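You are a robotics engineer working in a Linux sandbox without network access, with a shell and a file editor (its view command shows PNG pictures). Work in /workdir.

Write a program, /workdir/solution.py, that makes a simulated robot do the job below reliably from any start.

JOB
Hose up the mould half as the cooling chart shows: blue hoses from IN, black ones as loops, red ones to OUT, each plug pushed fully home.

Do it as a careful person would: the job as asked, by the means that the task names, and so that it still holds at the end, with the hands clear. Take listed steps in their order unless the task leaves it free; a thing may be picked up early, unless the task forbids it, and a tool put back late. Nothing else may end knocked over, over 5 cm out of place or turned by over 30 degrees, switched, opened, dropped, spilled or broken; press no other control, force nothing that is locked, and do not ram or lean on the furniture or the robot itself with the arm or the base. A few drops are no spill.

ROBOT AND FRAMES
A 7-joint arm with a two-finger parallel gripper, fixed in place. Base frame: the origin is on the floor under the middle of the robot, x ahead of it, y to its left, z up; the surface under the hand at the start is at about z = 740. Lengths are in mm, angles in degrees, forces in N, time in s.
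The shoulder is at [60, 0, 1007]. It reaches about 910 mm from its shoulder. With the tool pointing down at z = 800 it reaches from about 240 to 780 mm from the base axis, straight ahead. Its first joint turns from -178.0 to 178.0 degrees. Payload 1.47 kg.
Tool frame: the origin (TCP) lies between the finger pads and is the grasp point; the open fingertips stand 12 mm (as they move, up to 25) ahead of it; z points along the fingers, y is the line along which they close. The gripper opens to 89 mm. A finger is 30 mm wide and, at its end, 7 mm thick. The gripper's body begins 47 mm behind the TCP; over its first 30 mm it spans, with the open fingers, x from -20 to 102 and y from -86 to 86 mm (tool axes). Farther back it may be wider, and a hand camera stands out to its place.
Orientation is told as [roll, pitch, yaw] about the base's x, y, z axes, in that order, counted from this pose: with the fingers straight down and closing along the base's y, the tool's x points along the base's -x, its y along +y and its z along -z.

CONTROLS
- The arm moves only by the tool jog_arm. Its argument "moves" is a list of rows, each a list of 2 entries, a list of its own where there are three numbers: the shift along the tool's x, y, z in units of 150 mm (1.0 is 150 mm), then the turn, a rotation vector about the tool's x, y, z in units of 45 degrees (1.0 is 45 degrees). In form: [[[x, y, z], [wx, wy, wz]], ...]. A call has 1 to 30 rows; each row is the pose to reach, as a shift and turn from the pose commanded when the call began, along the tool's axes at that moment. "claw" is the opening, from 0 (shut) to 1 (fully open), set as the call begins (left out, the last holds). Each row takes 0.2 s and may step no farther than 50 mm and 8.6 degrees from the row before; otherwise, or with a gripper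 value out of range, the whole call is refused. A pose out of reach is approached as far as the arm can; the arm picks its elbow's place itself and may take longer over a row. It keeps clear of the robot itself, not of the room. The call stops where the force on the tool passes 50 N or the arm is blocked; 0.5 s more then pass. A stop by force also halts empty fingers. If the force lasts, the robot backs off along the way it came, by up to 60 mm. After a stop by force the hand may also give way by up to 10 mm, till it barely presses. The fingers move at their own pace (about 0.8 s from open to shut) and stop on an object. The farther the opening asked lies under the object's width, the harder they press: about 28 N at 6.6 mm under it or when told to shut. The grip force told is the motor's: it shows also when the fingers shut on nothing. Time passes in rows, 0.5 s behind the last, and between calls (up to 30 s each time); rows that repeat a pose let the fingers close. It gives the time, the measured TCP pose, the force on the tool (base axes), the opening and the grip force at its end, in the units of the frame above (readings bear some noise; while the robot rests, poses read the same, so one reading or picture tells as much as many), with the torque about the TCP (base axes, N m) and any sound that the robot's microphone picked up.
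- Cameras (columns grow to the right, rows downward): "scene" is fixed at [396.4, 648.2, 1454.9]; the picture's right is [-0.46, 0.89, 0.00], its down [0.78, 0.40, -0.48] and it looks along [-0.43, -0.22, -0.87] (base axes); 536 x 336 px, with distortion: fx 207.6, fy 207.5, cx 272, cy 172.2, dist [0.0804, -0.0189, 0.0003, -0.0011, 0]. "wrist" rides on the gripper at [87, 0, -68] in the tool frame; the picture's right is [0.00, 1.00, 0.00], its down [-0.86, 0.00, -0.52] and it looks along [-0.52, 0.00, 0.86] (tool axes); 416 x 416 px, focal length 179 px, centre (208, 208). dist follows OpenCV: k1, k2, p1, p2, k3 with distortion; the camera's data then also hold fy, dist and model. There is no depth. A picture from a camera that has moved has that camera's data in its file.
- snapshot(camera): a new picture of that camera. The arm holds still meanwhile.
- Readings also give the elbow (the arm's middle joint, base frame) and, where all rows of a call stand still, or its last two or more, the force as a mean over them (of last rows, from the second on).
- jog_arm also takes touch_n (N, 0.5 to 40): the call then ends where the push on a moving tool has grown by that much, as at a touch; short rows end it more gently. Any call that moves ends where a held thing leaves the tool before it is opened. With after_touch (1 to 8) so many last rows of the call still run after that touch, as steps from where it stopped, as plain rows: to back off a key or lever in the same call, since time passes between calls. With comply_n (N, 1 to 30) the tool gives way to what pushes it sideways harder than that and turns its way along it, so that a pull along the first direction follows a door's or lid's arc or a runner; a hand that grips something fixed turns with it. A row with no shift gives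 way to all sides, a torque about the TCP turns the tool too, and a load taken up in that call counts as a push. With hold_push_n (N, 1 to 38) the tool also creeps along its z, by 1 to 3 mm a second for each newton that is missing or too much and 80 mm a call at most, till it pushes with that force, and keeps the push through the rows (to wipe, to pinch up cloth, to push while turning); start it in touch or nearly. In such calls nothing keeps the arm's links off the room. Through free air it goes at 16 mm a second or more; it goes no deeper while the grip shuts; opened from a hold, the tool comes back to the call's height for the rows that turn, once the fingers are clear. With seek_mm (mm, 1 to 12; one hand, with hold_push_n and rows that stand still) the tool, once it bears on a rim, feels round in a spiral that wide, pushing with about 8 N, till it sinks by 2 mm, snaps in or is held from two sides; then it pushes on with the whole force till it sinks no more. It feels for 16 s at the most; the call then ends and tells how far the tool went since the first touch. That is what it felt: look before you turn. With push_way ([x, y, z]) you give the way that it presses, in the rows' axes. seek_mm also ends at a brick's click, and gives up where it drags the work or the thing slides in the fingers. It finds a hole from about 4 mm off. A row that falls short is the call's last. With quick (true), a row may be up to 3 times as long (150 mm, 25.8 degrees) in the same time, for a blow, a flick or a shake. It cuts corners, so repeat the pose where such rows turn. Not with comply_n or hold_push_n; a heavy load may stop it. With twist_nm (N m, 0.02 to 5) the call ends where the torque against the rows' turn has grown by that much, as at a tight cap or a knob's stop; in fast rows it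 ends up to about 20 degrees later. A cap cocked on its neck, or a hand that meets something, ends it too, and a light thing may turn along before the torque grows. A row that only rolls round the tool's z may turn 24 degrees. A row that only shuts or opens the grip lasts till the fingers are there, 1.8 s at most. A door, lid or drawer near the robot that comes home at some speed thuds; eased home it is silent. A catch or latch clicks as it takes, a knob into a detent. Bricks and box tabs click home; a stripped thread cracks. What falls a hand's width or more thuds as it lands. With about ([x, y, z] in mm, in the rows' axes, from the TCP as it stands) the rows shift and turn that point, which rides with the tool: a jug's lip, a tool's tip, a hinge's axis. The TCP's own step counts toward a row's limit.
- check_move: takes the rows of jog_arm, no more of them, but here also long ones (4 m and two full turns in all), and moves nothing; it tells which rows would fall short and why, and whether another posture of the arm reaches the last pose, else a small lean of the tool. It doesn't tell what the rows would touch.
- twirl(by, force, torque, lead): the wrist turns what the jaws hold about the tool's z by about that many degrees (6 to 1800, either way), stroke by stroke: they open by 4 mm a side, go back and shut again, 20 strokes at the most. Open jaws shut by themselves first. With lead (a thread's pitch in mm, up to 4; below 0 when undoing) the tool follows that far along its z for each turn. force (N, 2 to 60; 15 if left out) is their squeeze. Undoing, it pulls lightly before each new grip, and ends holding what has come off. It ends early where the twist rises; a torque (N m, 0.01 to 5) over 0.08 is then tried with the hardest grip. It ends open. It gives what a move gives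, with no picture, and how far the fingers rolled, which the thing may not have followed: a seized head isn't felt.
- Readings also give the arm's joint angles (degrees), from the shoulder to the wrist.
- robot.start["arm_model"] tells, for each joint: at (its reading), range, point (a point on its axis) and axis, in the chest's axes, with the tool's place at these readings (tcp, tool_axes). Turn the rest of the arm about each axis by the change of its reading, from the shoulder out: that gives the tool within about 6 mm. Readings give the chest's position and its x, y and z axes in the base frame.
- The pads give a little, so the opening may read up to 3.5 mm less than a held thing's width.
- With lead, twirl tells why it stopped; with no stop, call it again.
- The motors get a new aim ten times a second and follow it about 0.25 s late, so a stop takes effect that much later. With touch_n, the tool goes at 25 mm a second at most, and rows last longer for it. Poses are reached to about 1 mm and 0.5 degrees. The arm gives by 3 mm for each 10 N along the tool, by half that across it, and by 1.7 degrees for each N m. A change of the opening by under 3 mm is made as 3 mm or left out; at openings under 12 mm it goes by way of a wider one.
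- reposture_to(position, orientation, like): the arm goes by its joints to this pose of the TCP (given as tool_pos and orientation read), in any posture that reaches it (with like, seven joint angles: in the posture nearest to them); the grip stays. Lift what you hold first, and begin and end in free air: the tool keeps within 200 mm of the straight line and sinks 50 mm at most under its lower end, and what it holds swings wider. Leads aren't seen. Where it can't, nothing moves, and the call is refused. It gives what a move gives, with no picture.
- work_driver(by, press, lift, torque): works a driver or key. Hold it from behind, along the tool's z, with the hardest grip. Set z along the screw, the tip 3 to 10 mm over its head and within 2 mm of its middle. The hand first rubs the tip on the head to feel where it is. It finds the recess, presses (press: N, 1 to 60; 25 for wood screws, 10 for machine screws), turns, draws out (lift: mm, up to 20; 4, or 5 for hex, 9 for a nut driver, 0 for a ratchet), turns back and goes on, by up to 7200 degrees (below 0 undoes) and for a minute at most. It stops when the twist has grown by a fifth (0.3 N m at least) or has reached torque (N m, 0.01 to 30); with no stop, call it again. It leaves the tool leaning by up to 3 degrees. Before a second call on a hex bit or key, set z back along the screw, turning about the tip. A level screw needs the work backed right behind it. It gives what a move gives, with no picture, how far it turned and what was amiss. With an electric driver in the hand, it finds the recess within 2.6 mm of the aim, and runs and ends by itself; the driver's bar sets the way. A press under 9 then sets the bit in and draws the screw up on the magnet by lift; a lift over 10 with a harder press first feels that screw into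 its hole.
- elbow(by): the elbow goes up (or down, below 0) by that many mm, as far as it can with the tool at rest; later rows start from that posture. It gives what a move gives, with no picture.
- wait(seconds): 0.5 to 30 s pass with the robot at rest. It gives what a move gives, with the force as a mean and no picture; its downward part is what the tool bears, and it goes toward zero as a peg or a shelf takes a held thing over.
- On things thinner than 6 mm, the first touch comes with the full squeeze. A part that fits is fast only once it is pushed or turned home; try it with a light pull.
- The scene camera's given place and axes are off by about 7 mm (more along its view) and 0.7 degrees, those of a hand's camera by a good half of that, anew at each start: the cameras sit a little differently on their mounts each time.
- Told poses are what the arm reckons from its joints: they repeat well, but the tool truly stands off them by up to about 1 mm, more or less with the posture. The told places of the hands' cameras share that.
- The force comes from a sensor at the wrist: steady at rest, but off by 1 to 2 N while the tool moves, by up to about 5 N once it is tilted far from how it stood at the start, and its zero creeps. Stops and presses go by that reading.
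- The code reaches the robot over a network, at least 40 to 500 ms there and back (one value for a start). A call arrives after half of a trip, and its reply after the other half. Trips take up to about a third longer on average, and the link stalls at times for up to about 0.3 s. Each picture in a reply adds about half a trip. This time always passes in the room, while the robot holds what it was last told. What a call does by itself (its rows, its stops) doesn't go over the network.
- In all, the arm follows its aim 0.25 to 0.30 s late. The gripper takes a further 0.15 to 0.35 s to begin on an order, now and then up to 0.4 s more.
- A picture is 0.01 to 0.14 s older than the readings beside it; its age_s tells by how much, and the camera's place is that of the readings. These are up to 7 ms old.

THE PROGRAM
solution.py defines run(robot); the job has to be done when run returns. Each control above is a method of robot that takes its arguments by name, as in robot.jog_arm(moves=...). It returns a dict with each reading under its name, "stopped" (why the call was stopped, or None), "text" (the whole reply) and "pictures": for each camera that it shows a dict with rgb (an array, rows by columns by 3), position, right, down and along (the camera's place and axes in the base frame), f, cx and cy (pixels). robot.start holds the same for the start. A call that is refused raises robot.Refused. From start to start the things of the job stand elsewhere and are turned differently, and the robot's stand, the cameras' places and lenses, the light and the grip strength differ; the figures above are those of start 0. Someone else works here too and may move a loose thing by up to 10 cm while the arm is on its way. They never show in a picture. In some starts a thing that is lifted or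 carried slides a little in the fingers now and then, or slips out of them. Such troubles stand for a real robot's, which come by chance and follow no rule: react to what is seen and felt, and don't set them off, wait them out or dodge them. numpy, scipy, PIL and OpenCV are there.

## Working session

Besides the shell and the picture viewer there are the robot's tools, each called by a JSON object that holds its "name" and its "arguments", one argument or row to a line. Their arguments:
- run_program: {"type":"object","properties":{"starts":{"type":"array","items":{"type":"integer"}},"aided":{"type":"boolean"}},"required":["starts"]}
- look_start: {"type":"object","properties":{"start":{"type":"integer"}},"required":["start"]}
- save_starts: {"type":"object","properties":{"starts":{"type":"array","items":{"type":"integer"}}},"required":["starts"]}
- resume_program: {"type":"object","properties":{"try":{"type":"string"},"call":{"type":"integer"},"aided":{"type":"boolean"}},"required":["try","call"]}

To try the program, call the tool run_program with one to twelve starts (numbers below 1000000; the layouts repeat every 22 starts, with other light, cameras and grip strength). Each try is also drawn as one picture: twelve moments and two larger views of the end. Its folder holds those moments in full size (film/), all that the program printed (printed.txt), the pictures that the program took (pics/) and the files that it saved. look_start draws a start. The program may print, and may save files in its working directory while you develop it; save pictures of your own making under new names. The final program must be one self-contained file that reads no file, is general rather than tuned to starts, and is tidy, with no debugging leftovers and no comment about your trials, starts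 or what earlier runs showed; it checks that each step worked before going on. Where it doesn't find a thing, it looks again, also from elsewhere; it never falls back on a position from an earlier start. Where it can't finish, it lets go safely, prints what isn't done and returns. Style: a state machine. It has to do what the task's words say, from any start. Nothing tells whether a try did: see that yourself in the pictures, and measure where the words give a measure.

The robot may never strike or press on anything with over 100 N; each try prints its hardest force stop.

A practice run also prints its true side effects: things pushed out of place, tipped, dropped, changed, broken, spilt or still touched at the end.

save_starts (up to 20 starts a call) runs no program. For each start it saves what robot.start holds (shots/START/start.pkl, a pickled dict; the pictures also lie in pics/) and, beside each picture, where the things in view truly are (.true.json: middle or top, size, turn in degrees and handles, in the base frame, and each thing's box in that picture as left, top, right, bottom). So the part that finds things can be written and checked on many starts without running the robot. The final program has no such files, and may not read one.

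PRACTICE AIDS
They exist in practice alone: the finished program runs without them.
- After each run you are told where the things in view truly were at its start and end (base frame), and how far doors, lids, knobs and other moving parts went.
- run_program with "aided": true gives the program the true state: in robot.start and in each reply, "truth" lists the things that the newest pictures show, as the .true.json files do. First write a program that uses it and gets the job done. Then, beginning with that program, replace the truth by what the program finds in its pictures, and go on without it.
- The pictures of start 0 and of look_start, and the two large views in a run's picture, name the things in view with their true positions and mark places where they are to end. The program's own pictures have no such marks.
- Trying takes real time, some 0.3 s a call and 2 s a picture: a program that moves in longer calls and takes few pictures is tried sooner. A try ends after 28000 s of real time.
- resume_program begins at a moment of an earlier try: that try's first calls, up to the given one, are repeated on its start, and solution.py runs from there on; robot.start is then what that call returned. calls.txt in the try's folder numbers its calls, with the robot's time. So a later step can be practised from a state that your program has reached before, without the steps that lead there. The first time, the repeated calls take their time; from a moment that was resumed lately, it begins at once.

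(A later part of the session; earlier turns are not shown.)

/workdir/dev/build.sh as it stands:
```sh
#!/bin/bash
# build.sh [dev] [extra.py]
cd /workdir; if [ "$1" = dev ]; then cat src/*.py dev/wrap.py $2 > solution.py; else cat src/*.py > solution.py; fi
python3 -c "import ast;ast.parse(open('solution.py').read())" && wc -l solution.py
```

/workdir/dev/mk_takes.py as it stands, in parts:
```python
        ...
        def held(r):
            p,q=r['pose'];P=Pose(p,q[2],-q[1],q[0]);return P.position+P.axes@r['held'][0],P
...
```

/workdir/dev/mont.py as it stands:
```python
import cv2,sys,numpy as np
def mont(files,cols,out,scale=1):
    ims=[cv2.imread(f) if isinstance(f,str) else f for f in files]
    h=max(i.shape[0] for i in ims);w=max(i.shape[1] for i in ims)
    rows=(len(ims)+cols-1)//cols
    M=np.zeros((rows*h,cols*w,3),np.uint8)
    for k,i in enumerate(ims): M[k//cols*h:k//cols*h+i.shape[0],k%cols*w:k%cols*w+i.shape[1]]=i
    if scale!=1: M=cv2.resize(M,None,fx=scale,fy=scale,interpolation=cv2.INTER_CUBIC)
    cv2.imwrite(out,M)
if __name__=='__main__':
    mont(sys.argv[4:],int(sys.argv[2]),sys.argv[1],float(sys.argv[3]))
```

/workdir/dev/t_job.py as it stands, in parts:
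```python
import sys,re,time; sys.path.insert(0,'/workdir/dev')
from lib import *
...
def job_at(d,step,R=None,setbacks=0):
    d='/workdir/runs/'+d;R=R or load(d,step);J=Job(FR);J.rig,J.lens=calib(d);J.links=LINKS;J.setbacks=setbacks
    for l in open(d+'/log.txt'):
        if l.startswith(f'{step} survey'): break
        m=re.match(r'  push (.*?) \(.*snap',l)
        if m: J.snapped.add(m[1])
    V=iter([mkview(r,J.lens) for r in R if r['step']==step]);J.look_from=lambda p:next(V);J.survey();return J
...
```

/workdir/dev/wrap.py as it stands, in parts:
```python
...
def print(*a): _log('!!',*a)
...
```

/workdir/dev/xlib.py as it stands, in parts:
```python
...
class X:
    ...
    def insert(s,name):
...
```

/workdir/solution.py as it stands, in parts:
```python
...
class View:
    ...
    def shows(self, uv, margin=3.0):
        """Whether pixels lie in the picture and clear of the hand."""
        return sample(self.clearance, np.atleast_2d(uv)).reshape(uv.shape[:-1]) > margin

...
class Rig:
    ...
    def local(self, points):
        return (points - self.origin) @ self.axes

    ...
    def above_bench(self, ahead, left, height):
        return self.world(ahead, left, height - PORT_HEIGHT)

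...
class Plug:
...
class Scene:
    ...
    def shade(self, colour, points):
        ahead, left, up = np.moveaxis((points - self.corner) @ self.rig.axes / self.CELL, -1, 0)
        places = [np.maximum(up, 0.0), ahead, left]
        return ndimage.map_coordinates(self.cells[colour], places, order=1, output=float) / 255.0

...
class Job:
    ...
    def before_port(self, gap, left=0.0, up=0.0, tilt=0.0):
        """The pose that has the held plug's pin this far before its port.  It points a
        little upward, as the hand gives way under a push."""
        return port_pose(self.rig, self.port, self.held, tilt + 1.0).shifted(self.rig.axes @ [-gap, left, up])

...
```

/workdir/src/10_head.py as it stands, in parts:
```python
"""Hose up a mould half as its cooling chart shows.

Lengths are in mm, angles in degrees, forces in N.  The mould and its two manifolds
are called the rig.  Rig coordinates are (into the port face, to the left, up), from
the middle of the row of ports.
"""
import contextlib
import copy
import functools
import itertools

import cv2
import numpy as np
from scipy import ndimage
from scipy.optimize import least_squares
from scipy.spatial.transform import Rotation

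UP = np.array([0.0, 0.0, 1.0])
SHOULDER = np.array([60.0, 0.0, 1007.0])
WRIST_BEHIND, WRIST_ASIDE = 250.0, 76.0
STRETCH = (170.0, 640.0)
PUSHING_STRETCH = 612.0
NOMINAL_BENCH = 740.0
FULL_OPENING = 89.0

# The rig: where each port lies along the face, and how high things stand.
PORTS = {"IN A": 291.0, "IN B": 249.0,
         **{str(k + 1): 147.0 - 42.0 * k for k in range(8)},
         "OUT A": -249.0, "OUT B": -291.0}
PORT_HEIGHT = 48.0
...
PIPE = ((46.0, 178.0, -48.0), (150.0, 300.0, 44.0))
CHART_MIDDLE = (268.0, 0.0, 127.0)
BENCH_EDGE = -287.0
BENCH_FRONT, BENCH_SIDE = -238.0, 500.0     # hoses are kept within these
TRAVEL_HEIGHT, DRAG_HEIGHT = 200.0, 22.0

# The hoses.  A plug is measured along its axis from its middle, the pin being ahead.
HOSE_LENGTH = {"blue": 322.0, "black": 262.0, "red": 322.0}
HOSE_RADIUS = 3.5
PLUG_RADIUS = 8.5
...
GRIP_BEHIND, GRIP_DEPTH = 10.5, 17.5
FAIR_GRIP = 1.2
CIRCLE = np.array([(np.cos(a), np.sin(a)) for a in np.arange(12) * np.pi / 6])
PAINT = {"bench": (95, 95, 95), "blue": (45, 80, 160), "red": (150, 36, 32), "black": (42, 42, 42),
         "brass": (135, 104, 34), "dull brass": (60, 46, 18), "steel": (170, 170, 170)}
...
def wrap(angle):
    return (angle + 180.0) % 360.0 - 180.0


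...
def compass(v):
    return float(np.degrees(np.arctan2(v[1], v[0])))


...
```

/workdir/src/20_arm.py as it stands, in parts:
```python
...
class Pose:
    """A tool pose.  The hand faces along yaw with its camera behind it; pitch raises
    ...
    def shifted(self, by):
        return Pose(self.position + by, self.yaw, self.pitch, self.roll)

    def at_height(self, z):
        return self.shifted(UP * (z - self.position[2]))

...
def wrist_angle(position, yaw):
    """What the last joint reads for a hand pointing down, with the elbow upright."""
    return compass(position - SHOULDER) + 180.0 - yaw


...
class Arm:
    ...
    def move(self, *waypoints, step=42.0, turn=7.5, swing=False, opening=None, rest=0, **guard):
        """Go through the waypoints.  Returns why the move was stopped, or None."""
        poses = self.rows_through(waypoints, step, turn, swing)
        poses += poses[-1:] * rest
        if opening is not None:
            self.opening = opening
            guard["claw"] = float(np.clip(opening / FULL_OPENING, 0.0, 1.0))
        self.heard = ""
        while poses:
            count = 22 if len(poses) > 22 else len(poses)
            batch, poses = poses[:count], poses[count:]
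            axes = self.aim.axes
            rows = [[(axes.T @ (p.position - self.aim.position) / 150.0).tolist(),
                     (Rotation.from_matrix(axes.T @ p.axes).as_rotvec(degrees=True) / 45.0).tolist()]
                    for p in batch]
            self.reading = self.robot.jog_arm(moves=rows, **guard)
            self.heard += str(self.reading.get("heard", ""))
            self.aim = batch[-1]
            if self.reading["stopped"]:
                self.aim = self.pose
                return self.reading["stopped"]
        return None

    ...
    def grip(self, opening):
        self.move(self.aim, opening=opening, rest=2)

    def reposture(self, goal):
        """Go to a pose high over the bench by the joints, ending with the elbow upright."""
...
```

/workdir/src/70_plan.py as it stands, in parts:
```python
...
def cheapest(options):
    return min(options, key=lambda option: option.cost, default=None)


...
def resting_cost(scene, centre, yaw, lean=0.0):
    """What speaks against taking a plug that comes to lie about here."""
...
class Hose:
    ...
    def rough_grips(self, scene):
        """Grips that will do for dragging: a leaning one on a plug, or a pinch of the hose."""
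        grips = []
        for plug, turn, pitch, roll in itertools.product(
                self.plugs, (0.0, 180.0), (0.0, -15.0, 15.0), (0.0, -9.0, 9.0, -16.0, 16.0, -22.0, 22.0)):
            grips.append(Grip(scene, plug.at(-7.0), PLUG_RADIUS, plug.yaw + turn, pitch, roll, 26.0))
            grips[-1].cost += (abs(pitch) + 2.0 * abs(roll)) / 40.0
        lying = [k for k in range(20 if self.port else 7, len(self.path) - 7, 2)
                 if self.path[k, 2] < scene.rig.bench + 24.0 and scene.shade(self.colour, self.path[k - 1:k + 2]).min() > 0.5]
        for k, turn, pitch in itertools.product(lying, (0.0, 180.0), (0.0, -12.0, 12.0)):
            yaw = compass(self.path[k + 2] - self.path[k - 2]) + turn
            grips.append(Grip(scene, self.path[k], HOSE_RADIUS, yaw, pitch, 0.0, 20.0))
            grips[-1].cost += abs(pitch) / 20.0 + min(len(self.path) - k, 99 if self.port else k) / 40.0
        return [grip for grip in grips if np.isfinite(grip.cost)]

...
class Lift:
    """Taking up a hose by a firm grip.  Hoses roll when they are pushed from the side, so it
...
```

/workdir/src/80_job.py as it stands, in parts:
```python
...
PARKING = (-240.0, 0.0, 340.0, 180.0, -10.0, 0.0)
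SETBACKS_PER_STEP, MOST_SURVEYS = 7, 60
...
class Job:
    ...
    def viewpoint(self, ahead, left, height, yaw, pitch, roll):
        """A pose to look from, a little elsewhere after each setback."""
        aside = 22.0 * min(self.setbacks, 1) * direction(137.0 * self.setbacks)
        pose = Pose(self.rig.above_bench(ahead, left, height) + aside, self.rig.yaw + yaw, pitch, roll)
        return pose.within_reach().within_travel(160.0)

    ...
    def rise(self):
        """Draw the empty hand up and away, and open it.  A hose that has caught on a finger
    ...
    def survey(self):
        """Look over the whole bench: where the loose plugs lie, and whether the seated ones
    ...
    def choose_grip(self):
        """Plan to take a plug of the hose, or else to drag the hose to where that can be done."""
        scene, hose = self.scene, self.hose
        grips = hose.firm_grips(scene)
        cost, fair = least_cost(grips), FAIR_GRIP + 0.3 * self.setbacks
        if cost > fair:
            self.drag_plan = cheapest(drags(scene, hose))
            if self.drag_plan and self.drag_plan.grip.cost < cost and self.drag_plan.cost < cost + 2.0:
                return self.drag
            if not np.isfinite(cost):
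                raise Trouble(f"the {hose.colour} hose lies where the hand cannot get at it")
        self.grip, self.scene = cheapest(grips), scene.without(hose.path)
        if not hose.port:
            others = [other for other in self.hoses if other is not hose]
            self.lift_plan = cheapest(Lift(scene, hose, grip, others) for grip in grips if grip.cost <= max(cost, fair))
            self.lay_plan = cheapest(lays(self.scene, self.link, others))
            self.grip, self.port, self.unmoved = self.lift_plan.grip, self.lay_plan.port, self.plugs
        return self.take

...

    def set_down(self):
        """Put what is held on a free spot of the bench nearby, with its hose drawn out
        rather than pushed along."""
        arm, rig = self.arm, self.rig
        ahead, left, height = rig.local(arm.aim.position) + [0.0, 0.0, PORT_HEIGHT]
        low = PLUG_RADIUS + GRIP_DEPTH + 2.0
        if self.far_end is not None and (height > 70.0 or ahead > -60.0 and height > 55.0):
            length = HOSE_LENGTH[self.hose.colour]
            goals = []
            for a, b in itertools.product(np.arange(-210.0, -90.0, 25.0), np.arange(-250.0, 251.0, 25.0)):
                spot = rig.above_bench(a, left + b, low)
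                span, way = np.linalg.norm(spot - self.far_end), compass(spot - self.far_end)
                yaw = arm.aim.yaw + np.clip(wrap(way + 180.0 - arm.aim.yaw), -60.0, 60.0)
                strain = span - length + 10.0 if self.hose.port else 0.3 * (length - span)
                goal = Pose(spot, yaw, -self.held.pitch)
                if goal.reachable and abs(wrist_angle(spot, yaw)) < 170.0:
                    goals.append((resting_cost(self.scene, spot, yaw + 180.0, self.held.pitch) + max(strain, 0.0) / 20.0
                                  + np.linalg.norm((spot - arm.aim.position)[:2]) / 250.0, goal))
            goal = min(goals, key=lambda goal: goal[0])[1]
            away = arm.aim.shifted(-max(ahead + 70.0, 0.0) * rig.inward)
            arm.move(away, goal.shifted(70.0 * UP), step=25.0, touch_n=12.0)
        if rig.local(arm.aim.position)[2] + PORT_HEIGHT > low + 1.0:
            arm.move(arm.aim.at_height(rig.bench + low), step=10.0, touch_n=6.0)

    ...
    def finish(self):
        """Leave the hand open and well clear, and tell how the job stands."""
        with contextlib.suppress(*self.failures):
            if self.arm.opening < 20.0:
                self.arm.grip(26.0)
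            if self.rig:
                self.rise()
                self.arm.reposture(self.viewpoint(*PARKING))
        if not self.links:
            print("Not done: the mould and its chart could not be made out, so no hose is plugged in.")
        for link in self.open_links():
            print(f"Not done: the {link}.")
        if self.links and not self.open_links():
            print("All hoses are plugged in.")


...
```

```bash
cd /workdir && python3 - <<'E'
def sub(p,a,b):
    s=open(p).read();assert s.count(a)==1,(p,a,s.count(a));open(p,'w').write(s.replace(a,b))
sub('src/10_head.py','''"""Hose up a mould half as its cooling chart shows.

Lengths are in mm, angles in degrees, forces in N.  The mould and its two manifolds
are called the rig.  Rig coordinates are (into the port face, to the left, up), from
the middle of the row of ports.
"""''','''"""Hose up a mould half as its cooling chart shows.

The job is a state machine (class Job):

    find_rig -> measure_rig -> read_chart -> survey -> choose, and from there
        a hose's first plug:   take -> lift -> lay -> plug_in -> let_go -> survey
        its second plug:       take -> loop -> plug_in -> let_go -> survey
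        a hose that lies ill:  drag -> survey
        nothing left to do:    finish
    A state whose check fails leads to recover, and from there to a new survey.

Lengths are in mm, angles in degrees, forces in N.  The mould and its two manifolds
are called the rig.  Rig coordinates are (into the port face, to the left, up), from
the middle of the row of ports.
"""''')
sub('src/10_head.py','''UP = np.array([0.0, 0.0, 1.0])
SHOULDER = np.array([60.0, 0.0, 1007.0])
WRIST_BEHIND, WRIST_ASIDE = 250.0, 76.0
STRETCH = (170.0, 640.0)
PUSHING_STRETCH = 612.0
NOMINAL_BENCH = 740.0
FULL_OPENING = 89.0

# The rig: where each port lies along the face, and how high things stand.
''','''UP = np.array([0.0, 0.0, 1.0])
CIRCLE = np.array([(np.cos(a), np.sin(a)) for a in np.arange(12) * np.pi / 6])

# The arm.  Its stretch is the distance from the shoulder to the wrist.
SHOULDER = np.array([60.0, 0.0, 1007.0])
WRIST_BEHIND, WRIST_ASIDE = 250.0, 76.0
STRETCH = (170.0, 640.0)
PUSHING_STRETCH = 612.0
FULL_OPENING = 89.0

# The rig: where each port lies along the face, and its parts as boxes in rig coordinates.
''')
sub('src/10_head.py','''CHART_MIDDLE = (268.0, 0.0, 127.0)
BENCH_EDGE = -287.0
BENCH_FRONT, BENCH_SIDE = -238.0, 500.0     # hoses are kept within these
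TRAVEL_HEIGHT, DRAG_HEIGHT = 200.0, 22.0
''','''CHART_MIDDLE = (268.0, 0.0, 127.0)

# The bench: its height, its edge before the rig, and the limits within which hoses are kept.
NOMINAL_BENCH = 740.0
BENCH_EDGE = -287.0
BENCH_FRONT, BENCH_SIDE = -238.0, 500.0
TRAVEL_HEIGHT, DRAG_HEIGHT = 200.0, 22.0
''')
sub('src/10_head.py','''FAIR_GRIP = 1.2
CIRCLE = np.array([(np.cos(a), np.sin(a)) for a in np.arange(12) * np.pi / 6])
''','''FAIR_GRIP = 1.2
''')
sub('src/10_head.py','''# The hoses.  A plug is measured along its axis from its middle, the pin being ahead.
''','''# The hoses.  The parts of a plug are outlines (place along its axis, radius), the pin being ahead.
''')
sub('src/20_arm.py','''            count = 22 if len(poses) > 22 else len(poses)
            batch, poses = poses[:count], poses[count:]
''','''            batch, poses = poses[:22], poses[22:]
''')
sub('src/70_plan.py','''        lying = [k for k in range(20 if self.port else 7, len(self.path) - 7, 2)
                 if self.path[k, 2] < scene.rig.bench + 24.0 and scene.shade(self.colour, self.path[k - 1:k + 2]).min() > 0.5]
''','''        lying = [k for k in range(20 if self.port else 7, len(self.path) - 7, 2)
                 if self.path[k, 2] < scene.rig.bench + 24.0
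                 and scene.shade(self.colour, self.path[k - 1:k + 2]).min() > 0.5]
''')
sub('src/80_job.py','''            self.lift_plan = cheapest(Lift(scene, hose, grip, others) for grip in grips if grip.cost <= max(cost, fair))
''','''            self.lift_plan = cheapest(Lift(scene, hose, grip, others) for grip in grips
                                      if grip.cost <= max(cost, fair))
''')
s=open('src/80_job.py').read()
old=s[s.index("    def set_down(self):"):s.index("        if not self.links:\n            print(\"Not done")]
new='''    def free_spot(self, height):
        """A pose nearby at which the held plug can be left, with its hose drawn out rather
        than pushed along."""
        aim, rig, length = self.arm.aim, self.rig, HOSE_LENGTH[self.hose.colour]
        options = []
        for ahead, aside in itertools.product(np.arange(-210.0, -90.0, 25.0), np.arange(-250.0, 251.0, 25.0)):
            spot = rig.above_bench(ahead, rig.local(aim.position)[1] + aside, height)
            span, way = np.linalg.norm(spot - self.far_end), compass(spot - self.far_end)
            pose = Pose(spot, aim.yaw + np.clip(wrap(way + 180.0 - aim.yaw), -60.0, 60.0), -self.held.pitch)
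            strain = span - length + 10.0 if self.hose.port else 0.3 * (length - span)
            if pose.reachable and abs(wrist_angle(spot, pose.yaw)) < 170.0:
                cost = resting_cost(self.scene, spot, pose.yaw + 180.0, self.held.pitch) + max(strain, 0.0) / 20.0
                options.append((cost + np.linalg.norm((spot - aim.position)[:2]) / 250.0, pose))
        return min(options, key=lambda option: option[0], default=(0.0, aim.at_height(rig.bench + height)))[1]

    def set_down(self):
        """Bring whatever is held down to the bench."""
        arm, rig = self.arm, self.rig
        if not arm.holding:
            return
        ahead, _, height = rig.local(arm.aim.position) + [0.0, 0.0, PORT_HEIGHT]
        low = PLUG_RADIUS + GRIP_DEPTH + 2.0
        if self.far_end is not None and height > (55.0 if ahead > -60.0 else 70.0):
            away = arm.aim.shifted(-max(ahead + 70.0, 0.0) * rig.inward)
            arm.move(away, self.free_spot(low).shifted(70.0 * UP), step=25.0, touch_n=12.0)
        if arm.aim.position[2] > rig.bench + low + 1.0:
            arm.move(arm.aim.at_height(rig.bench + low), step=10.0, touch_n=6.0)

    def withdraw(self):
        if self.arm.opening < 20.0:
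            self.arm.grip(26.0)
        if self.rig:
            self.rise()

    def recover(self):
        """Let go safely, get the hand clear and look again."""
        if self.setbacks > (2 * SETBACKS_PER_STEP if self.links else 4):
            return self.finish
        self.set_down()
        self.withdraw()
        return self.survey if self.links else self.find_rig

    def finish(self):
        """Leave the hand open and well clear, and tell how the job stands."""
        with contextlib.suppress(*self.failures):
            self.set_down()
        with contextlib.suppress(*self.failures):
            self.withdraw()
            if self.rig:
                self.arm.reposture(self.viewpoint(*PARKING))
'''
open('src/80_job.py','w').write(s.replace(old,new))
E
dev/build.sh && awk 'length>118{print FILENAME":"FNR": "length}' src/*.py; sed -n 1,75p solution.py; grep -n -i -E "debug|trial|run [0-9]|start [0-9]|open\(|pickle|truth" solution.py
```

```text
1741 solution.py
"""Hose up a mould half as its cooling chart shows.

The job is a state machine (class Job):

    find_rig -> measure_rig -> read_chart -> survey -> choose, and from there
        a hose's first plug:   take -> lift -> lay -> plug_in -> let_go -> survey
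        its second plug:       take -> loop -> plug_in -> let_go -> survey
        a hose that lies ill:  drag -> survey
        nothing left to do:    finish
    A state whose check fails leads to recover, and from there to a new survey.

Lengths are in mm, angles in degrees, forces in N.  The mould and its two manifolds
are called the rig.  Rig coordinates are (into the port face, to the left, up), from
the middle of the row of ports.
"""
import contextlib
import copy
import functools
import itertools

import cv2
import numpy as np
from scipy import ndimage
from scipy.optimize import least_squares
from scipy.spatial.transform import Rotation

UP = np.array([0.0, 0.0, 1.0])
CIRCLE = np.array([(np.cos(a), np.sin(a)) for a in np.arange(12) * np.pi / 6])

# The arm.  Its stretch is the distance from the shoulder to the wrist.
SHOULDER = np.array([60.0, 0.0, 1007.0])
WRIST_BEHIND, WRIST_ASIDE = 250.0, 76.0
STRETCH = (170.0, 640.0)
PUSHING_STRETCH = 612.0
FULL_OPENING = 89.0

# The rig: where each port lies along the face, and its parts as boxes in rig coordinates.
PORTS = {"IN A": 291.0, "IN B": 249.0,
         **{str(k + 1): 147.0 - 42.0 * k for k in range(8)},
         "OUT A": -249.0, "OUT B": -291.0}
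PORT_HEIGHT = 48.0
MANIFOLD_SPAN = 540.0
MANIFOLD = ((0.0, 226.0, -40.0), (46.0, 314.0, 44.0))
MOULD = ((0.0, -178.0, -48.0), (128.0, 178.0, 44.0))
BASE_PLATE = ((-6.0, -200.0, -48.0), (134.0, 200.0, -35.0))
MOULD_TOP = ((20.0, -140.0, 44.0), (128.0, 140.0, 53.0))
GUIDE_PIN = ((13.0, 151.0, 44.0), (115.0, 165.0, 86.0))
PIPE = ((46.0, 178.0, -48.0), (150.0, 300.0, 44.0))
CHART_MIDDLE = (268.0, 0.0, 127.0)

# The bench: its height, its edge before the rig, and the limits within which hoses are kept.
NOMINAL_BENCH = 740.0
BENCH_EDGE = -287.0
BENCH_FRONT, BENCH_SIDE = -238.0, 500.0
TRAVEL_HEIGHT, DRAG_HEIGHT = 200.0, 22.0

# The hoses.  The parts of a plug are outlines (place along its axis, radius), the pin being ahead.
HOSE_LENGTH = {"blue": 322.0, "black": 262.0, "red": 322.0}
HOSE_RADIUS = 3.5
PLUG_RADIUS = 8.5
PLUG_HALF = 20.0
PLUG_BODY = ((-20.0, 4.5), (-17.5, 6.8), (-14.5, 8.4), (1.3, 8.4))
PLUG_COLLAR = ((1.3, 7.6), (11.0, 7.6))
PLUG_FACE = ((11.0, 7.0),)
PLUG_PIN = ((11.0, 2.3), (19.5, 2.0))
GRIP_BEHIND, GRIP_DEPTH = 10.5, 17.5
FAIR_GRIP = 1.2
PAINT = {"bench": (95, 95, 95), "blue": (45, 80, 160), "red": (150, 36, 32), "black": (42, 42, 42),
         "brass": (135, 104, 34), "dull brass": (60, 46, 18), "steel": (170, 170, 170)}


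class Trouble(Exception):
    """A step did not work out as it should."""


540:        trial = Rig(x[:3], x[3])
544:            rows += [view.project(trial.port(name)) - uv for name, uv in seen.items()]
```

```bash
cd /workdir && sed -i 's/        trial = Rig(x\[:3\], x\[3\])/        guess = Rig(x[:3], x[3])/; s/view.project(trial.port(name))/view.project(guess.port(name))/' src/40_rig.py && sed -i 's/        a hose that lies ill:  drag/        a hose hard to grip:   drag/' src/10_head.py && dev/build.sh && cat > dev/t_setdown.py <<'E'
import sys; sys.path.insert(0,'/workdir/dev')
from t_job import *
class K:
    """kinematic stand-in for the arm"""
    def __init__(s,p): s.aim=s.pose=p;s.opening=0.;s.width=16.;s.force=np.zeros(3)
    holding=property(lambda s:s.opening<3)
    def move(s,*w,**k): s.aim=s.pose=w[-1];print('  move',[(J.rig.local(p.position).round().tolist(),round(p.yaw-J.rig.yaw)) for p in w])
    def grip(s,o): s.opening=o;print('  grip',o)
    def reposture(s,p): print('  park',J.rig.local(p.position).round())
for st in (4,13):
    J=job_at('026_start80',st);s=J.choose
    while s.__name__.startswith('choose'): s=s()
    J.held=Plug('blue',[10.5,0,18],0,0);J.far_end=J.lay_plan.landing if not J.hose.port else J.hose.path[0]
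    J.arm=K(J.before_port(42.,up=35.));print(st,J.port,J.recover().__name__)
J.arm=K(J.before_port(6.));J.setbacks=20;J.recover()()
E
python3 dev/t_setdown.py; python3 -c "print([22*(100+37*i)+i for i in range(22)])"; cp solution.py dev/sol_final1.py
```

```text
1741 solution.py
  move [([-73.0, 147.0, 52.0], 180), ([-110.0, 97.0, 50.0], 120)]
  move [([-110.0, 97.0, -20.0], 120)]
  grip 26.0
  move [([-110.0, 97.0, 40.0], 120), ([-110.0, 97.0, 152.0], 120)]
  grip 89.0
4 1 survey
  move [([-73.0, 291.0, 52.0], 180), ([-110.0, 291.0, 50.0], 240)]
  move [([-110.0, 291.0, -20.0], 240)]
  grip 26.0
  move [([-110.0, 291.0, 40.0], 240), ([-110.0, 291.0, 152.0], 240)]
  grip 89.0
13 IN A survey
  move [([-70.0, 291.0, 17.0], 180), ([-110.0, 291.0, 50.0], 240)]
  move [([-110.0, 291.0, -20.0], 240)]
  grip 26.0
  move [([-110.0, 291.0, 40.0], 240), ([-110.0, 291.0, 152.0], 240)]
  grip 89.0
  park [-262.    2.  292.]
Not done: the blue hose from IN A to 1.
Not done: the blue hose from IN B to 3.
Not done: the black hose from 2 to 5.
Not done: the black hose from 4 to 7.
Not done: the red hose from 6 to OUT A.
Not done: the red hose from 8 to OUT B.
[2200, 3015, 3830, 4645, 5460, 6275, 7090, 7905, 8720, 9535, 10350, 11165, 11980, 12795, 13610, 14425, 15240, 16055, 16870, 17685, 18500, 19315]
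```

{"name": "run_program", "arguments": {
  "starts": [2200,3015,3830,4645,5460,6275,7090,7905]
}}

```text
start 2200: the program ran to its end; ended at 1345 s after 782 calls; force stops 0; side effects: none; picture: runs/029_start2200/film.png
truly, at the start (base frame, mm): blue hose middle [366.0, 540.0, 744.0]; blue hose plug middle [480.0, 400.0, 748.0], turned 21.0 degrees; blue hose middle [294.0, 582.0, 744.0]; blue hose plug middle [421.0, 454.0, 748.0], turned -134.0 degrees; black hose middle [333.0, 460.0, 744.0]; black hose plug middle [404.0, 328.0, 748.0], turned 24.0 degrees; black hose middle [541.0, 129.0, 744.0]; black hose plug middle [428.0, 228.0, 748.0], turned 47.0 degrees; black hose plug middle [653.0, 30.0, 748.0], turned -126.0 degrees; red hose middle [537.0, 245.0, 744.0]; red hose plug middle [417.0, 379.0, 748.0], turned 39.0 degrees; red hose plug middle [657.0, 111.0, 748.0], turned 37.0 degrees; red hose middle [700.0, 193.0, 744.0]; red hose plug middle [553.0, 297.0, 748.0], turned 52.0 degrees; red hose plug middle [847.0, 90.0, 748.0], turned 50.0 degrees
truly, at the end (base frame, mm): blue hose middle [361.0, 458.0, 777.0]; blue hose plug middle [485.0, 455.0, 788.0], turned -4.0 degrees; blue hose plug middle [353.0, 587.0, 788.0], turned 136.0 degrees; blue hose middle [313.0, 499.0, 775.0]; blue hose plug middle [324.0, 616.0, 788.0], turned -38.0 degrees; blue hose plug middle [425.0, 515.0, 788.0], turned -46.0 degrees; black hose middle [449.0, 383.0, 779.0]; black hose plug middle [455.0, 485.0, 788.0], turned -43.0 degrees; black hose plug middle [544.0, 396.0, 788.0], turned -127.0 degrees; black hose middle [508.0, 323.0, 779.0]; black hose plug middle [604.0, 336.0, 788.0], turned 128.0 degrees; black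 hose plug middle [514.0, 425.0, 787.0], turned 142.0 degrees; red hose middle [582.0, 237.0, 778.0]; red hose plug middle [574.0, 366.0, 788.0], turned -44.0 degrees; red hose plug middle [705.0, 235.0, 788.0], turned -139.0 degrees; red hose middle [623.0, 188.0, 779.0]
The chart shows: blue hose from IN A to 1; blue hose from IN B to 3; black hose from 2 to 5; black hose from 4 to 7; red hose from 6 to OUT A; red hose from 8 to OUT B
All hoses are plugged in.

start 3015: the program ran to its end; ended at 1201 s after 751 calls; force stops 0; side effects: none; picture: runs/029_start3015/film.png
truly, at the start (base frame, mm): blue hose middle [327.0, 461.0, 744.0]; blue hose plug middle [193.0, 581.0, 748.0], turned 45.0 degrees; blue hose plug middle [461.0, 341.0, 748.0], turned -116.0 degrees; blue hose middle [291.0, 570.0, 744.0]; blue hose plug middle [165.0, 698.0, 748.0], turned 42.0 degrees; blue hose plug middle [417.0, 442.0, 748.0], turned -120.0 degrees; black hose middle [229.0, 388.0, 744.0]; black hose plug middle [106.0, 473.0, 748.0], turned 53.0 degrees; black hose plug middle [352.0, 302.0, 748.0], turned -120.0 degrees; black hose middle [499.0, 112.0, 744.0]; black hose plug middle [391.0, 215.0, 748.0], turned 44.0 degrees; black hose plug middle [607.0, 8.0, 748.0], turned -129.0 degrees; red hose middle [603.0, 64.0, 744.0]; red hose plug middle [460.0, 172.0, 748.0], turned 50.0 degrees; red hose plug middle [747.0, -44.0, 748.0], turned 49.0 degrees; red hose middle [607.0, 206.0, 744.0]
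truly, at the end (base frame, mm): blue hose middle [279.0, 463.0, 773.0]; blue hose plug middle [390.0, 479.0, 788.0], turned 101.0 degrees; blue hose plug middle [288.0, 581.0, 788.0], turned 137.0 degrees; blue hose middle [326.0, 423.0, 776.0]; blue hose plug middle [449.0, 420.0, 788.0], turned 126.0 degrees; blue hose plug middle [318.0, 551.0, 788.0], turned 138.0 degrees; black hose middle [414.0, 348.0, 778.0]; black hose plug middle [420.0, 449.0, 788.0], turned -43.0 degrees; black hose plug middle [509.0, 360.0, 788.0], turned -54.0 degrees; black hose middle [473.0, 288.0, 780.0]; black hose plug middle [568.0, 301.0, 788.0], turned 120.0 degrees; black hose plug middle [479.0, 390.0, 788.0], turned 136.0 degrees; red hose middle [546.0, 203.0, 779.0]; red hose plug middle [539.0, 331.0, 788.0], turned 12.0 degrees; red hose plug middle [670.0, 199.0, 788.0], turned -47.0 degrees; red hose middle [588.0, 153.0, 780.0]
The chart shows: blue hose from IN A to 1; blue hose from IN B to 3; black hose from 2 to 5; black hose from 4 to 7; red hose from 6 to OUT A; red hose from 8 to OUT B
All hoses are plugged in.

start 3830: the program ran to its end; ended at 1351 s after 747 calls; force stops 0; side effects: none; picture: runs/029_start3830/film.png
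truly, at the start (base frame, mm): blue hose middle [331.0, 475.0, 744.0]; blue hose plug middle [222.0, 618.0, 748.0], turned 35.0 degrees; blue hose plug middle [441.0, 332.0, 748.0], turned -127.0 degrees; blue hose middle [252.0, 477.0, 744.0]; blue hose plug middle [130.0, 609.0, 748.0], turned 40.0 degrees; blue hose plug middle [374.0, 346.0, 748.0], turned -121.0 degrees; black hose middle [153.0, 429.0, 744.0]; black hose plug middle [36.0, 522.0, 748.0], turned 49.0 degrees; black hose plug middle [270.0, 335.0, 748.0], turned -124.0 degrees; black hose middle [467.0, 123.0, 744.0]; black hose plug middle [347.0, 213.0, 748.0], turned 51.0 degrees; black hose plug middle [586.0, 32.0, 748.0], turned -122.0 degrees; red hose middle [650.0, 72.0, 744.0]; red hose plug middle [514.0, 189.0, 748.0], turned 47.0 degrees; red hose plug middle [786.0, -45.0, 748.0], turned 45.0 degrees; red hose middle [648.0, 166.0, 744.0]
truly, at the end (base frame, mm): blue hose middle [277.0, 464.0, 774.0]; blue hose plug middle [390.0, 479.0, 788.0], turned 133.0 degrees; blue hose plug middle [288.0, 581.0, 788.0], turned 140.0 degrees; blue hose middle [325.0, 423.0, 777.0]; blue hose plug middle [449.0, 420.0, 788.0], turned 133.0 degrees; blue hose plug middle [318.0, 551.0, 788.0], turned -59.0 degrees; black hose middle [413.0, 349.0, 780.0]; black hose plug middle [509.0, 360.0, 788.0], turned 134.0 degrees; black hose plug middle [420.0, 450.0, 788.0], turned -78.0 degrees; black hose middle [474.0, 288.0, 779.0]; black hose plug middle [568.0, 301.0, 788.0], turned -30.0 degrees; black hose plug middle [479.0, 390.0, 788.0], turned 136.0 degrees; red hose middle [545.0, 203.0, 779.0]; red hose plug middle [539.0, 331.0, 788.0], turned 132.0 degrees; red hose plug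 middle [670.0, 199.0, 788.0], turned -45.0 degrees; red hose middle [588.0, 153.0, 780.0]
The chart shows: blue hose from IN A to 1; blue hose from IN B to 3; black hose from 2 to 5; black hose from 4 to 7; red hose from 6 to OUT A; red hose from 8 to OUT B
All hoses are plugged in.

start 4645: the program ran to its end; ended at 1172 s after 713 calls; force stops 0; side effects: none; picture: runs/029_start4645/film.png
truly, at the start (base frame, mm): blue hose middle [192.0, 513.0, 744.0]; blue hose plug middle [42.0, 612.0, 748.0], turned 64.0 degrees; blue hose plug middle [334.0, 403.0, 748.0], turned -149.0 degrees; blue hose middle [228.0, 543.0, 748.0]; blue hose plug middle [69.0, 628.0, 748.0], turned -117.0 degrees; blue hose plug middle [389.0, 462.0, 748.0], turned 61.0 degrees; black hose middle [231.0, 407.0, 744.0]; black hose plug middle [107.0, 490.0, 748.0], turned 54.0 degrees; black hose plug middle [356.0, 324.0, 748.0], turned -119.0 degrees; black hose middle [414.0, 136.0, 744.0]; black hose plug middle [316.0, 250.0, 748.0], turned 39.0 degrees; black hose plug middle [511.0, 23.0, 748.0], turned -134.0 degrees; red hose middle [538.0, 151.0, 744.0]; red hose plug middle [417.0, 285.0, 748.0], turned 40.0 degrees; red hose plug middle [659.0, 18.0, 748.0], turned 38.0 degrees; red hose middle [594.0, 199.0, 744.0]
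truly, at the end (base frame, mm): blue hose middle [242.0, 499.0, 776.0]; blue hose plug middle [355.0, 515.0, 788.0], turned 134.0 degrees; blue hose plug middle [253.0, 616.0, 788.0], turned -175.0 degrees; blue hose middle [287.0, 461.0, 780.0]; blue hose plug middle [414.0, 455.0, 788.0], turned 135.0 degrees; blue hose plug middle [283.0, 587.0, 788.0], turned 135.0 degrees; black hose middle [379.0, 383.0, 780.0]; black hose plug middle [384.0, 485.0, 788.0], turned -44.0 degrees; black hose plug middle [474.0, 396.0, 788.0], turned -78.0 degrees; black hose middle [438.0, 324.0, 780.0]; black hose plug middle [533.0, 336.0, 788.0], turned 80.0 degrees; black hose plug middle [444.0, 425.0, 788.0], turned 136.0 degrees; red hose middle [510.0, 239.0, 778.0]; red hose plug middle [635.0, 235.0, 788.0], turned 134.0 degrees; red hose plug middle [503.0, 366.0, 788.0], turned 137.0 degrees; red hose middle [553.0, 188.0, 777.0]
The chart shows: blue hose from IN A to 1; blue hose from IN B to 3; black hose from 2 to 5; black hose from 4 to 7; red hose from 6 to OUT A; red hose from 8 to OUT B
All hoses are plugged in.

start 5460: the program ran to its end; ended at 1423 s after 818 calls; force stops 0; side effects: none; picture: runs/029_start5460/film.png
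truly, at the start (base frame, mm): blue hose middle [345.0, 511.0, 744.0]; blue hose plug middle [263.0, 671.0, 748.0], turned 24.0 degrees; blue hose plug middle [427.0, 351.0, 748.0], turned -105.0 degrees; blue hose middle [428.0, 419.0, 747.0]; blue hose plug middle [305.0, 549.0, 748.0], turned 36.0 degrees; blue hose plug middle [547.0, 284.0, 748.0], turned -138.0 degrees; black hose middle [370.0, 314.0, 744.0]; black hose plug middle [231.0, 370.0, 748.0], turned 66.0 degrees; black hose plug middle [508.0, 257.0, 748.0], turned -107.0 degrees; black hose middle [573.0, -6.0, 744.0]; black hose plug middle [457.0, 89.0, 748.0], turned 49.0 degrees; black hose plug middle [688.0, -102.0, 748.0], turned -125.0 degrees; red hose middle [743.0, 63.0, 744.0]; red hose plug middle [619.0, 192.0, 748.0], turned 41.0 degrees; red hose plug middle [868.0, -67.0, 748.0], turned 39.0 degrees; red hose middle [701.0, 38.0, 744.0]
truly, at the end (base frame, mm): blue hose middle [349.0, 393.0, 772.0]; blue hose plug middle [461.0, 408.0, 788.0], turned 133.0 degrees; blue hose plug middle [359.0, 510.0, 788.0], turned 168.0 degrees; blue hose middle [395.0, 353.0, 777.0]; blue hose plug middle [389.0, 480.0, 788.0], turned 96.0 degrees; blue hose plug middle [520.0, 349.0, 788.0], turned -49.0 degrees; black hose middle [483.0, 278.0, 779.0]; black hose plug middle [580.0, 290.0, 788.0], turned 132.0 degrees; black hose plug middle [490.0, 379.0, 788.0], turned 154.0 degrees; black hose middle [544.0, 217.0, 780.0]; black hose plug middle [639.0, 230.0, 788.0], turned 2.0 degrees; black hose plug middle [550.0, 319.0, 788.0], turned 136.0 degrees; red hose middle [617.0, 131.0, 778.0]; red hose plug middle [741.0, 129.0, 788.0], turned 134.0 degrees; red hose plug middle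 [609.0, 260.0, 788.0], turned 135.0 degrees; red hose middle [658.0, 82.0, 779.0]
The chart shows: blue hose from IN A to 1; blue hose from IN B to 3; black hose from 2 to 5; black hose from 4 to 7; red hose from 6 to OUT A; red hose from 8 to OUT B
All hoses are plugged in.

start 6275: the program ran to its end; ended at 1179 s after 748 calls; force stops 0; side effects: none; picture: runs/029_start6275/film.png
truly, at the start (base frame, mm): blue hose middle [269.0, 608.0, 744.0]; blue hose plug middle [414.0, 502.0, 748.0], turned -110.0 degrees; blue hose middle [289.0, 497.0, 744.0]; blue hose plug middle [441.0, 401.0, 748.0], turned -107.0 degrees; black hose middle [167.0, 500.0, 744.0]; black hose plug middle [267.0, 389.0, 748.0], turned -133.0 degrees; black hose middle [446.0, 198.0, 744.0]; black hose plug middle [328.0, 290.0, 748.0], turned 50.0 degrees; black hose plug middle [563.0, 105.0, 748.0], turned -123.0 degrees; red hose middle [586.0, 150.0, 744.0]; red hose plug middle [473.0, 291.0, 748.0], turned 36.0 degrees; red hose plug middle [698.0, 10.0, 748.0], turned 34.0 degrees; red hose middle [712.0, 227.0, 744.0]; red hose plug middle [557.0, 318.0, 748.0], turned 57.0 degrees; red hose plug middle [868.0, 136.0, 748.0], turned 55.0 degrees
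truly, at the end (base frame, mm): blue hose middle [325.0, 494.0, 776.0]; blue hose plug middle [318.0, 622.0, 788.0], turned -38.0 degrees; blue hose plug middle [449.0, 491.0, 788.0], turned -47.0 degrees; blue hose middle [278.0, 535.0, 773.0]; blue hose plug middle [390.0, 550.0, 788.0], turned 132.0 degrees; blue hose plug middle [288.0, 652.0, 788.0], turned -53.0 degrees; black hose middle [414.0, 418.0, 779.0]; black hose plug middle [420.0, 520.0, 788.0], turned -44.0 degrees; black hose plug middle [509.0, 431.0, 788.0], turned -57.0 degrees; black hose middle [473.0, 359.0, 780.0]; black hose plug middle [568.0, 372.0, 788.0], turned 130.0 degrees; black hose plug middle [479.0, 461.0, 788.0], turned 139.0 degrees; red hose middle [587.0, 224.0, 780.0]; red hose plug middle [598.0, 342.0, 788.0], turned -45.0 degrees; red hose plug middle [700.0, 240.0, 788.0], turned -47.0 degrees; red hose middle [546.0, 273.0, 779.0]
The chart shows: blue hose from IN A to 1; blue hose from IN B to 3; black hose from 2 to 5; black hose from 4 to 7; red hose from 6 to OUT A; red hose from 8 to OUT B
All hoses are plugged in.

start 7090: the program ran to its end; ended at 1352 s after 773 calls; force stops 0; side effects: none; picture: runs/029_start7090/film.png
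truly, at the start (base frame, mm): blue hose middle [476.0, 379.0, 745.0]; blue hose plug middle [331.0, 486.0, 748.0], turned -126.0 degrees; blue hose plug middle [626.0, 280.0, 748.0], turned 56.0 degrees; blue hose middle [351.0, 489.0, 744.0]; blue hose plug middle [204.0, 593.0, 748.0], turned 52.0 degrees; blue hose plug middle [497.0, 385.0, 748.0], turned -78.0 degrees; black hose middle [364.0, 359.0, 744.0]; black hose plug middle [237.0, 439.0, 748.0], turned 56.0 degrees; black hose plug middle [490.0, 278.0, 748.0], turned -117.0 degrees; black hose middle [590.0, 54.0, 744.0]; black hose plug middle [466.0, 137.0, 748.0], turned 54.0 degrees; black hose plug middle [715.0, -30.0, 748.0], turned -119.0 degrees; red hose middle [673.0, 41.0, 744.0]; red hose plug middle [529.0, 149.0, 748.0], turned 50.0 degrees; red hose plug middle [816.0, -67.0, 748.0], turned 49.0 degrees; red hose middle [598.0, 119.0, 744.0]
truly, at the end (base frame, mm): blue hose middle [429.0, 389.0, 779.0]; blue hose plug middle [424.0, 516.0, 788.0], turned -44.0 degrees; blue hose plug middle [555.0, 384.0, 788.0], turned -46.0 degrees; blue hose middle [384.0, 427.0, 776.0]; blue hose plug middle [496.0, 444.0, 788.0], turned 88.0 degrees; blue hose plug middle [394.0, 546.0, 788.0], turned 137.0 degrees; black hose middle [520.0, 312.0, 780.0]; black hose plug middle [526.0, 414.0, 788.0], turned -44.0 degrees; black hose plug middle [615.0, 325.0, 788.0], turned -57.0 degrees; black hose middle [579.0, 253.0, 781.0]; black hose plug middle [674.0, 266.0, 788.0], turned 125.0 degrees; black hose plug middle [585.0, 355.0, 788.0], turned 134.0 degrees; red hose middle [694.0, 118.0, 781.0]; red hose plug middle [806.0, 134.0, 788.0], turned -43.0 degrees; red hose plug middle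 [704.0, 236.0, 788.0], turned -34.0 degrees; red hose middle [653.0, 166.0, 780.0]
The chart shows: blue hose from IN A to 1; blue hose from IN B to 3; black hose from 2 to 5; black hose from 4 to 7; red hose from 6 to OUT A; red hose from 8 to OUT B
All hoses are plugged in.

start 7905: the program ran to its end; ended at 1286 s after 787 calls; force stops 0; side effects: none; picture: runs/029_start7905/film.png
truly, at the start (base frame, mm): blue hose middle [662.0, 82.0, 744.0]; blue hose plug middle [701.0, 257.0, 748.0], turned -15.0 degrees; blue hose plug middle [623.0, -94.0, 748.0], turned -177.0 degrees; blue hose middle [624.0, -2.0, 744.0]; blue hose plug middle [662.0, 174.0, 748.0], turned -15.0 degrees; blue hose plug middle [587.0, -178.0, 748.0], turned -176.0 degrees; black hose middle [475.0, 91.0, 744.0]; black hose plug middle [461.0, 240.0, 748.0], turned 3.0 degrees; black hose plug middle [489.0, -58.0, 748.0], turned -170.0 degrees; black hose middle [469.0, -455.0, 747.0]; black hose plug middle [448.0, -307.0, 748.0], turned 0.0 degrees; black hose plug middle [484.0, -604.0, 748.0], turned -172.0 degrees; red hose middle [464.0, -416.0, 745.0]; red hose plug middle [511.0, -243.0, 748.0], turned 172.0 degrees; red hose plug middle [431.0, -592.0, 748.0], turned -7.0 degrees; red hose middle [649.0, -361.0, 744.0]
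truly, at the end (base frame, mm): blue hose middle [580.0, -30.0, 774.0]; blue hose plug middle [665.0, 65.0, 788.0], turned -82.0 degrees; blue hose plug middle [665.0, -121.0, 788.0], turned -91.0 degrees; blue hose middle [575.0, 32.0, 771.0]; blue hose plug middle [665.0, -37.0, 788.0], turned 87.0 degrees; blue hose plug middle [665.0, 107.0, 788.0], turned 144.0 degrees; black hose middle [589.0, -231.0, 780.0]; black hose plug middle [665.0, -163.0, 788.0], turned -89.0 degrees; black hose plug middle [665.0, -289.0, 788.0], turned 98.0 degrees; black hose middle [588.0, -145.0, 779.0]; black hose plug middle [664.0, -79.0, 787.0], turned -85.0 degrees; black hose plug middle [665.0, -205.0, 788.0], turned -92.0 degrees; red hose middle [574.0, -407.0, 782.0]; red hose plug middle [665.0, -475.0, 788.0], turned -87.0 degrees; red hose plug middle [664.0, -331.0, 789.0], turned 36.0 degrees; red hose middle [579.0, -343.0, 781.0]
The chart shows: blue hose from IN A to 1; blue hose from IN B to 3; black hose from 2 to 5; black hose from 4 to 7; red hose from 6 to OUT A; red hose from 8 to OUT B
All hoses are plugged in.
```

```bash
cd /workdir; ls runs/029_start2200/pics | tail -4; cat > dev/ends.py <<'E'
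import sys,glob,cv2,numpy as np
sys.path.insert(0,'/workdir/dev')
from mont import mont
out=[]
for d in sorted(glob.glob('/workdir/runs/'+sys.argv[1]+'_*')):
    f=sorted(glob.glob(d+'/pics/*wrist*.png'),key=lambda f:int(f.split('/')[-1].split('_')[0]))[-2]
    I=cv2.resize(cv2.imread(f)[:190],None,fx=1.5,fy=1.5,interpolation=cv2.INTER_CUBIC);cv2.putText(I,d.split('_')[-1],(5,278),0,.6,(0,255,255),2);out.append(I)
mont(out,2,'/workdir/dev/b.png')
E
python3 dev/ends.py 029
```

```text
835_wrist.json
835_wrist.png
837_wrist.json
837_wrist.png
```

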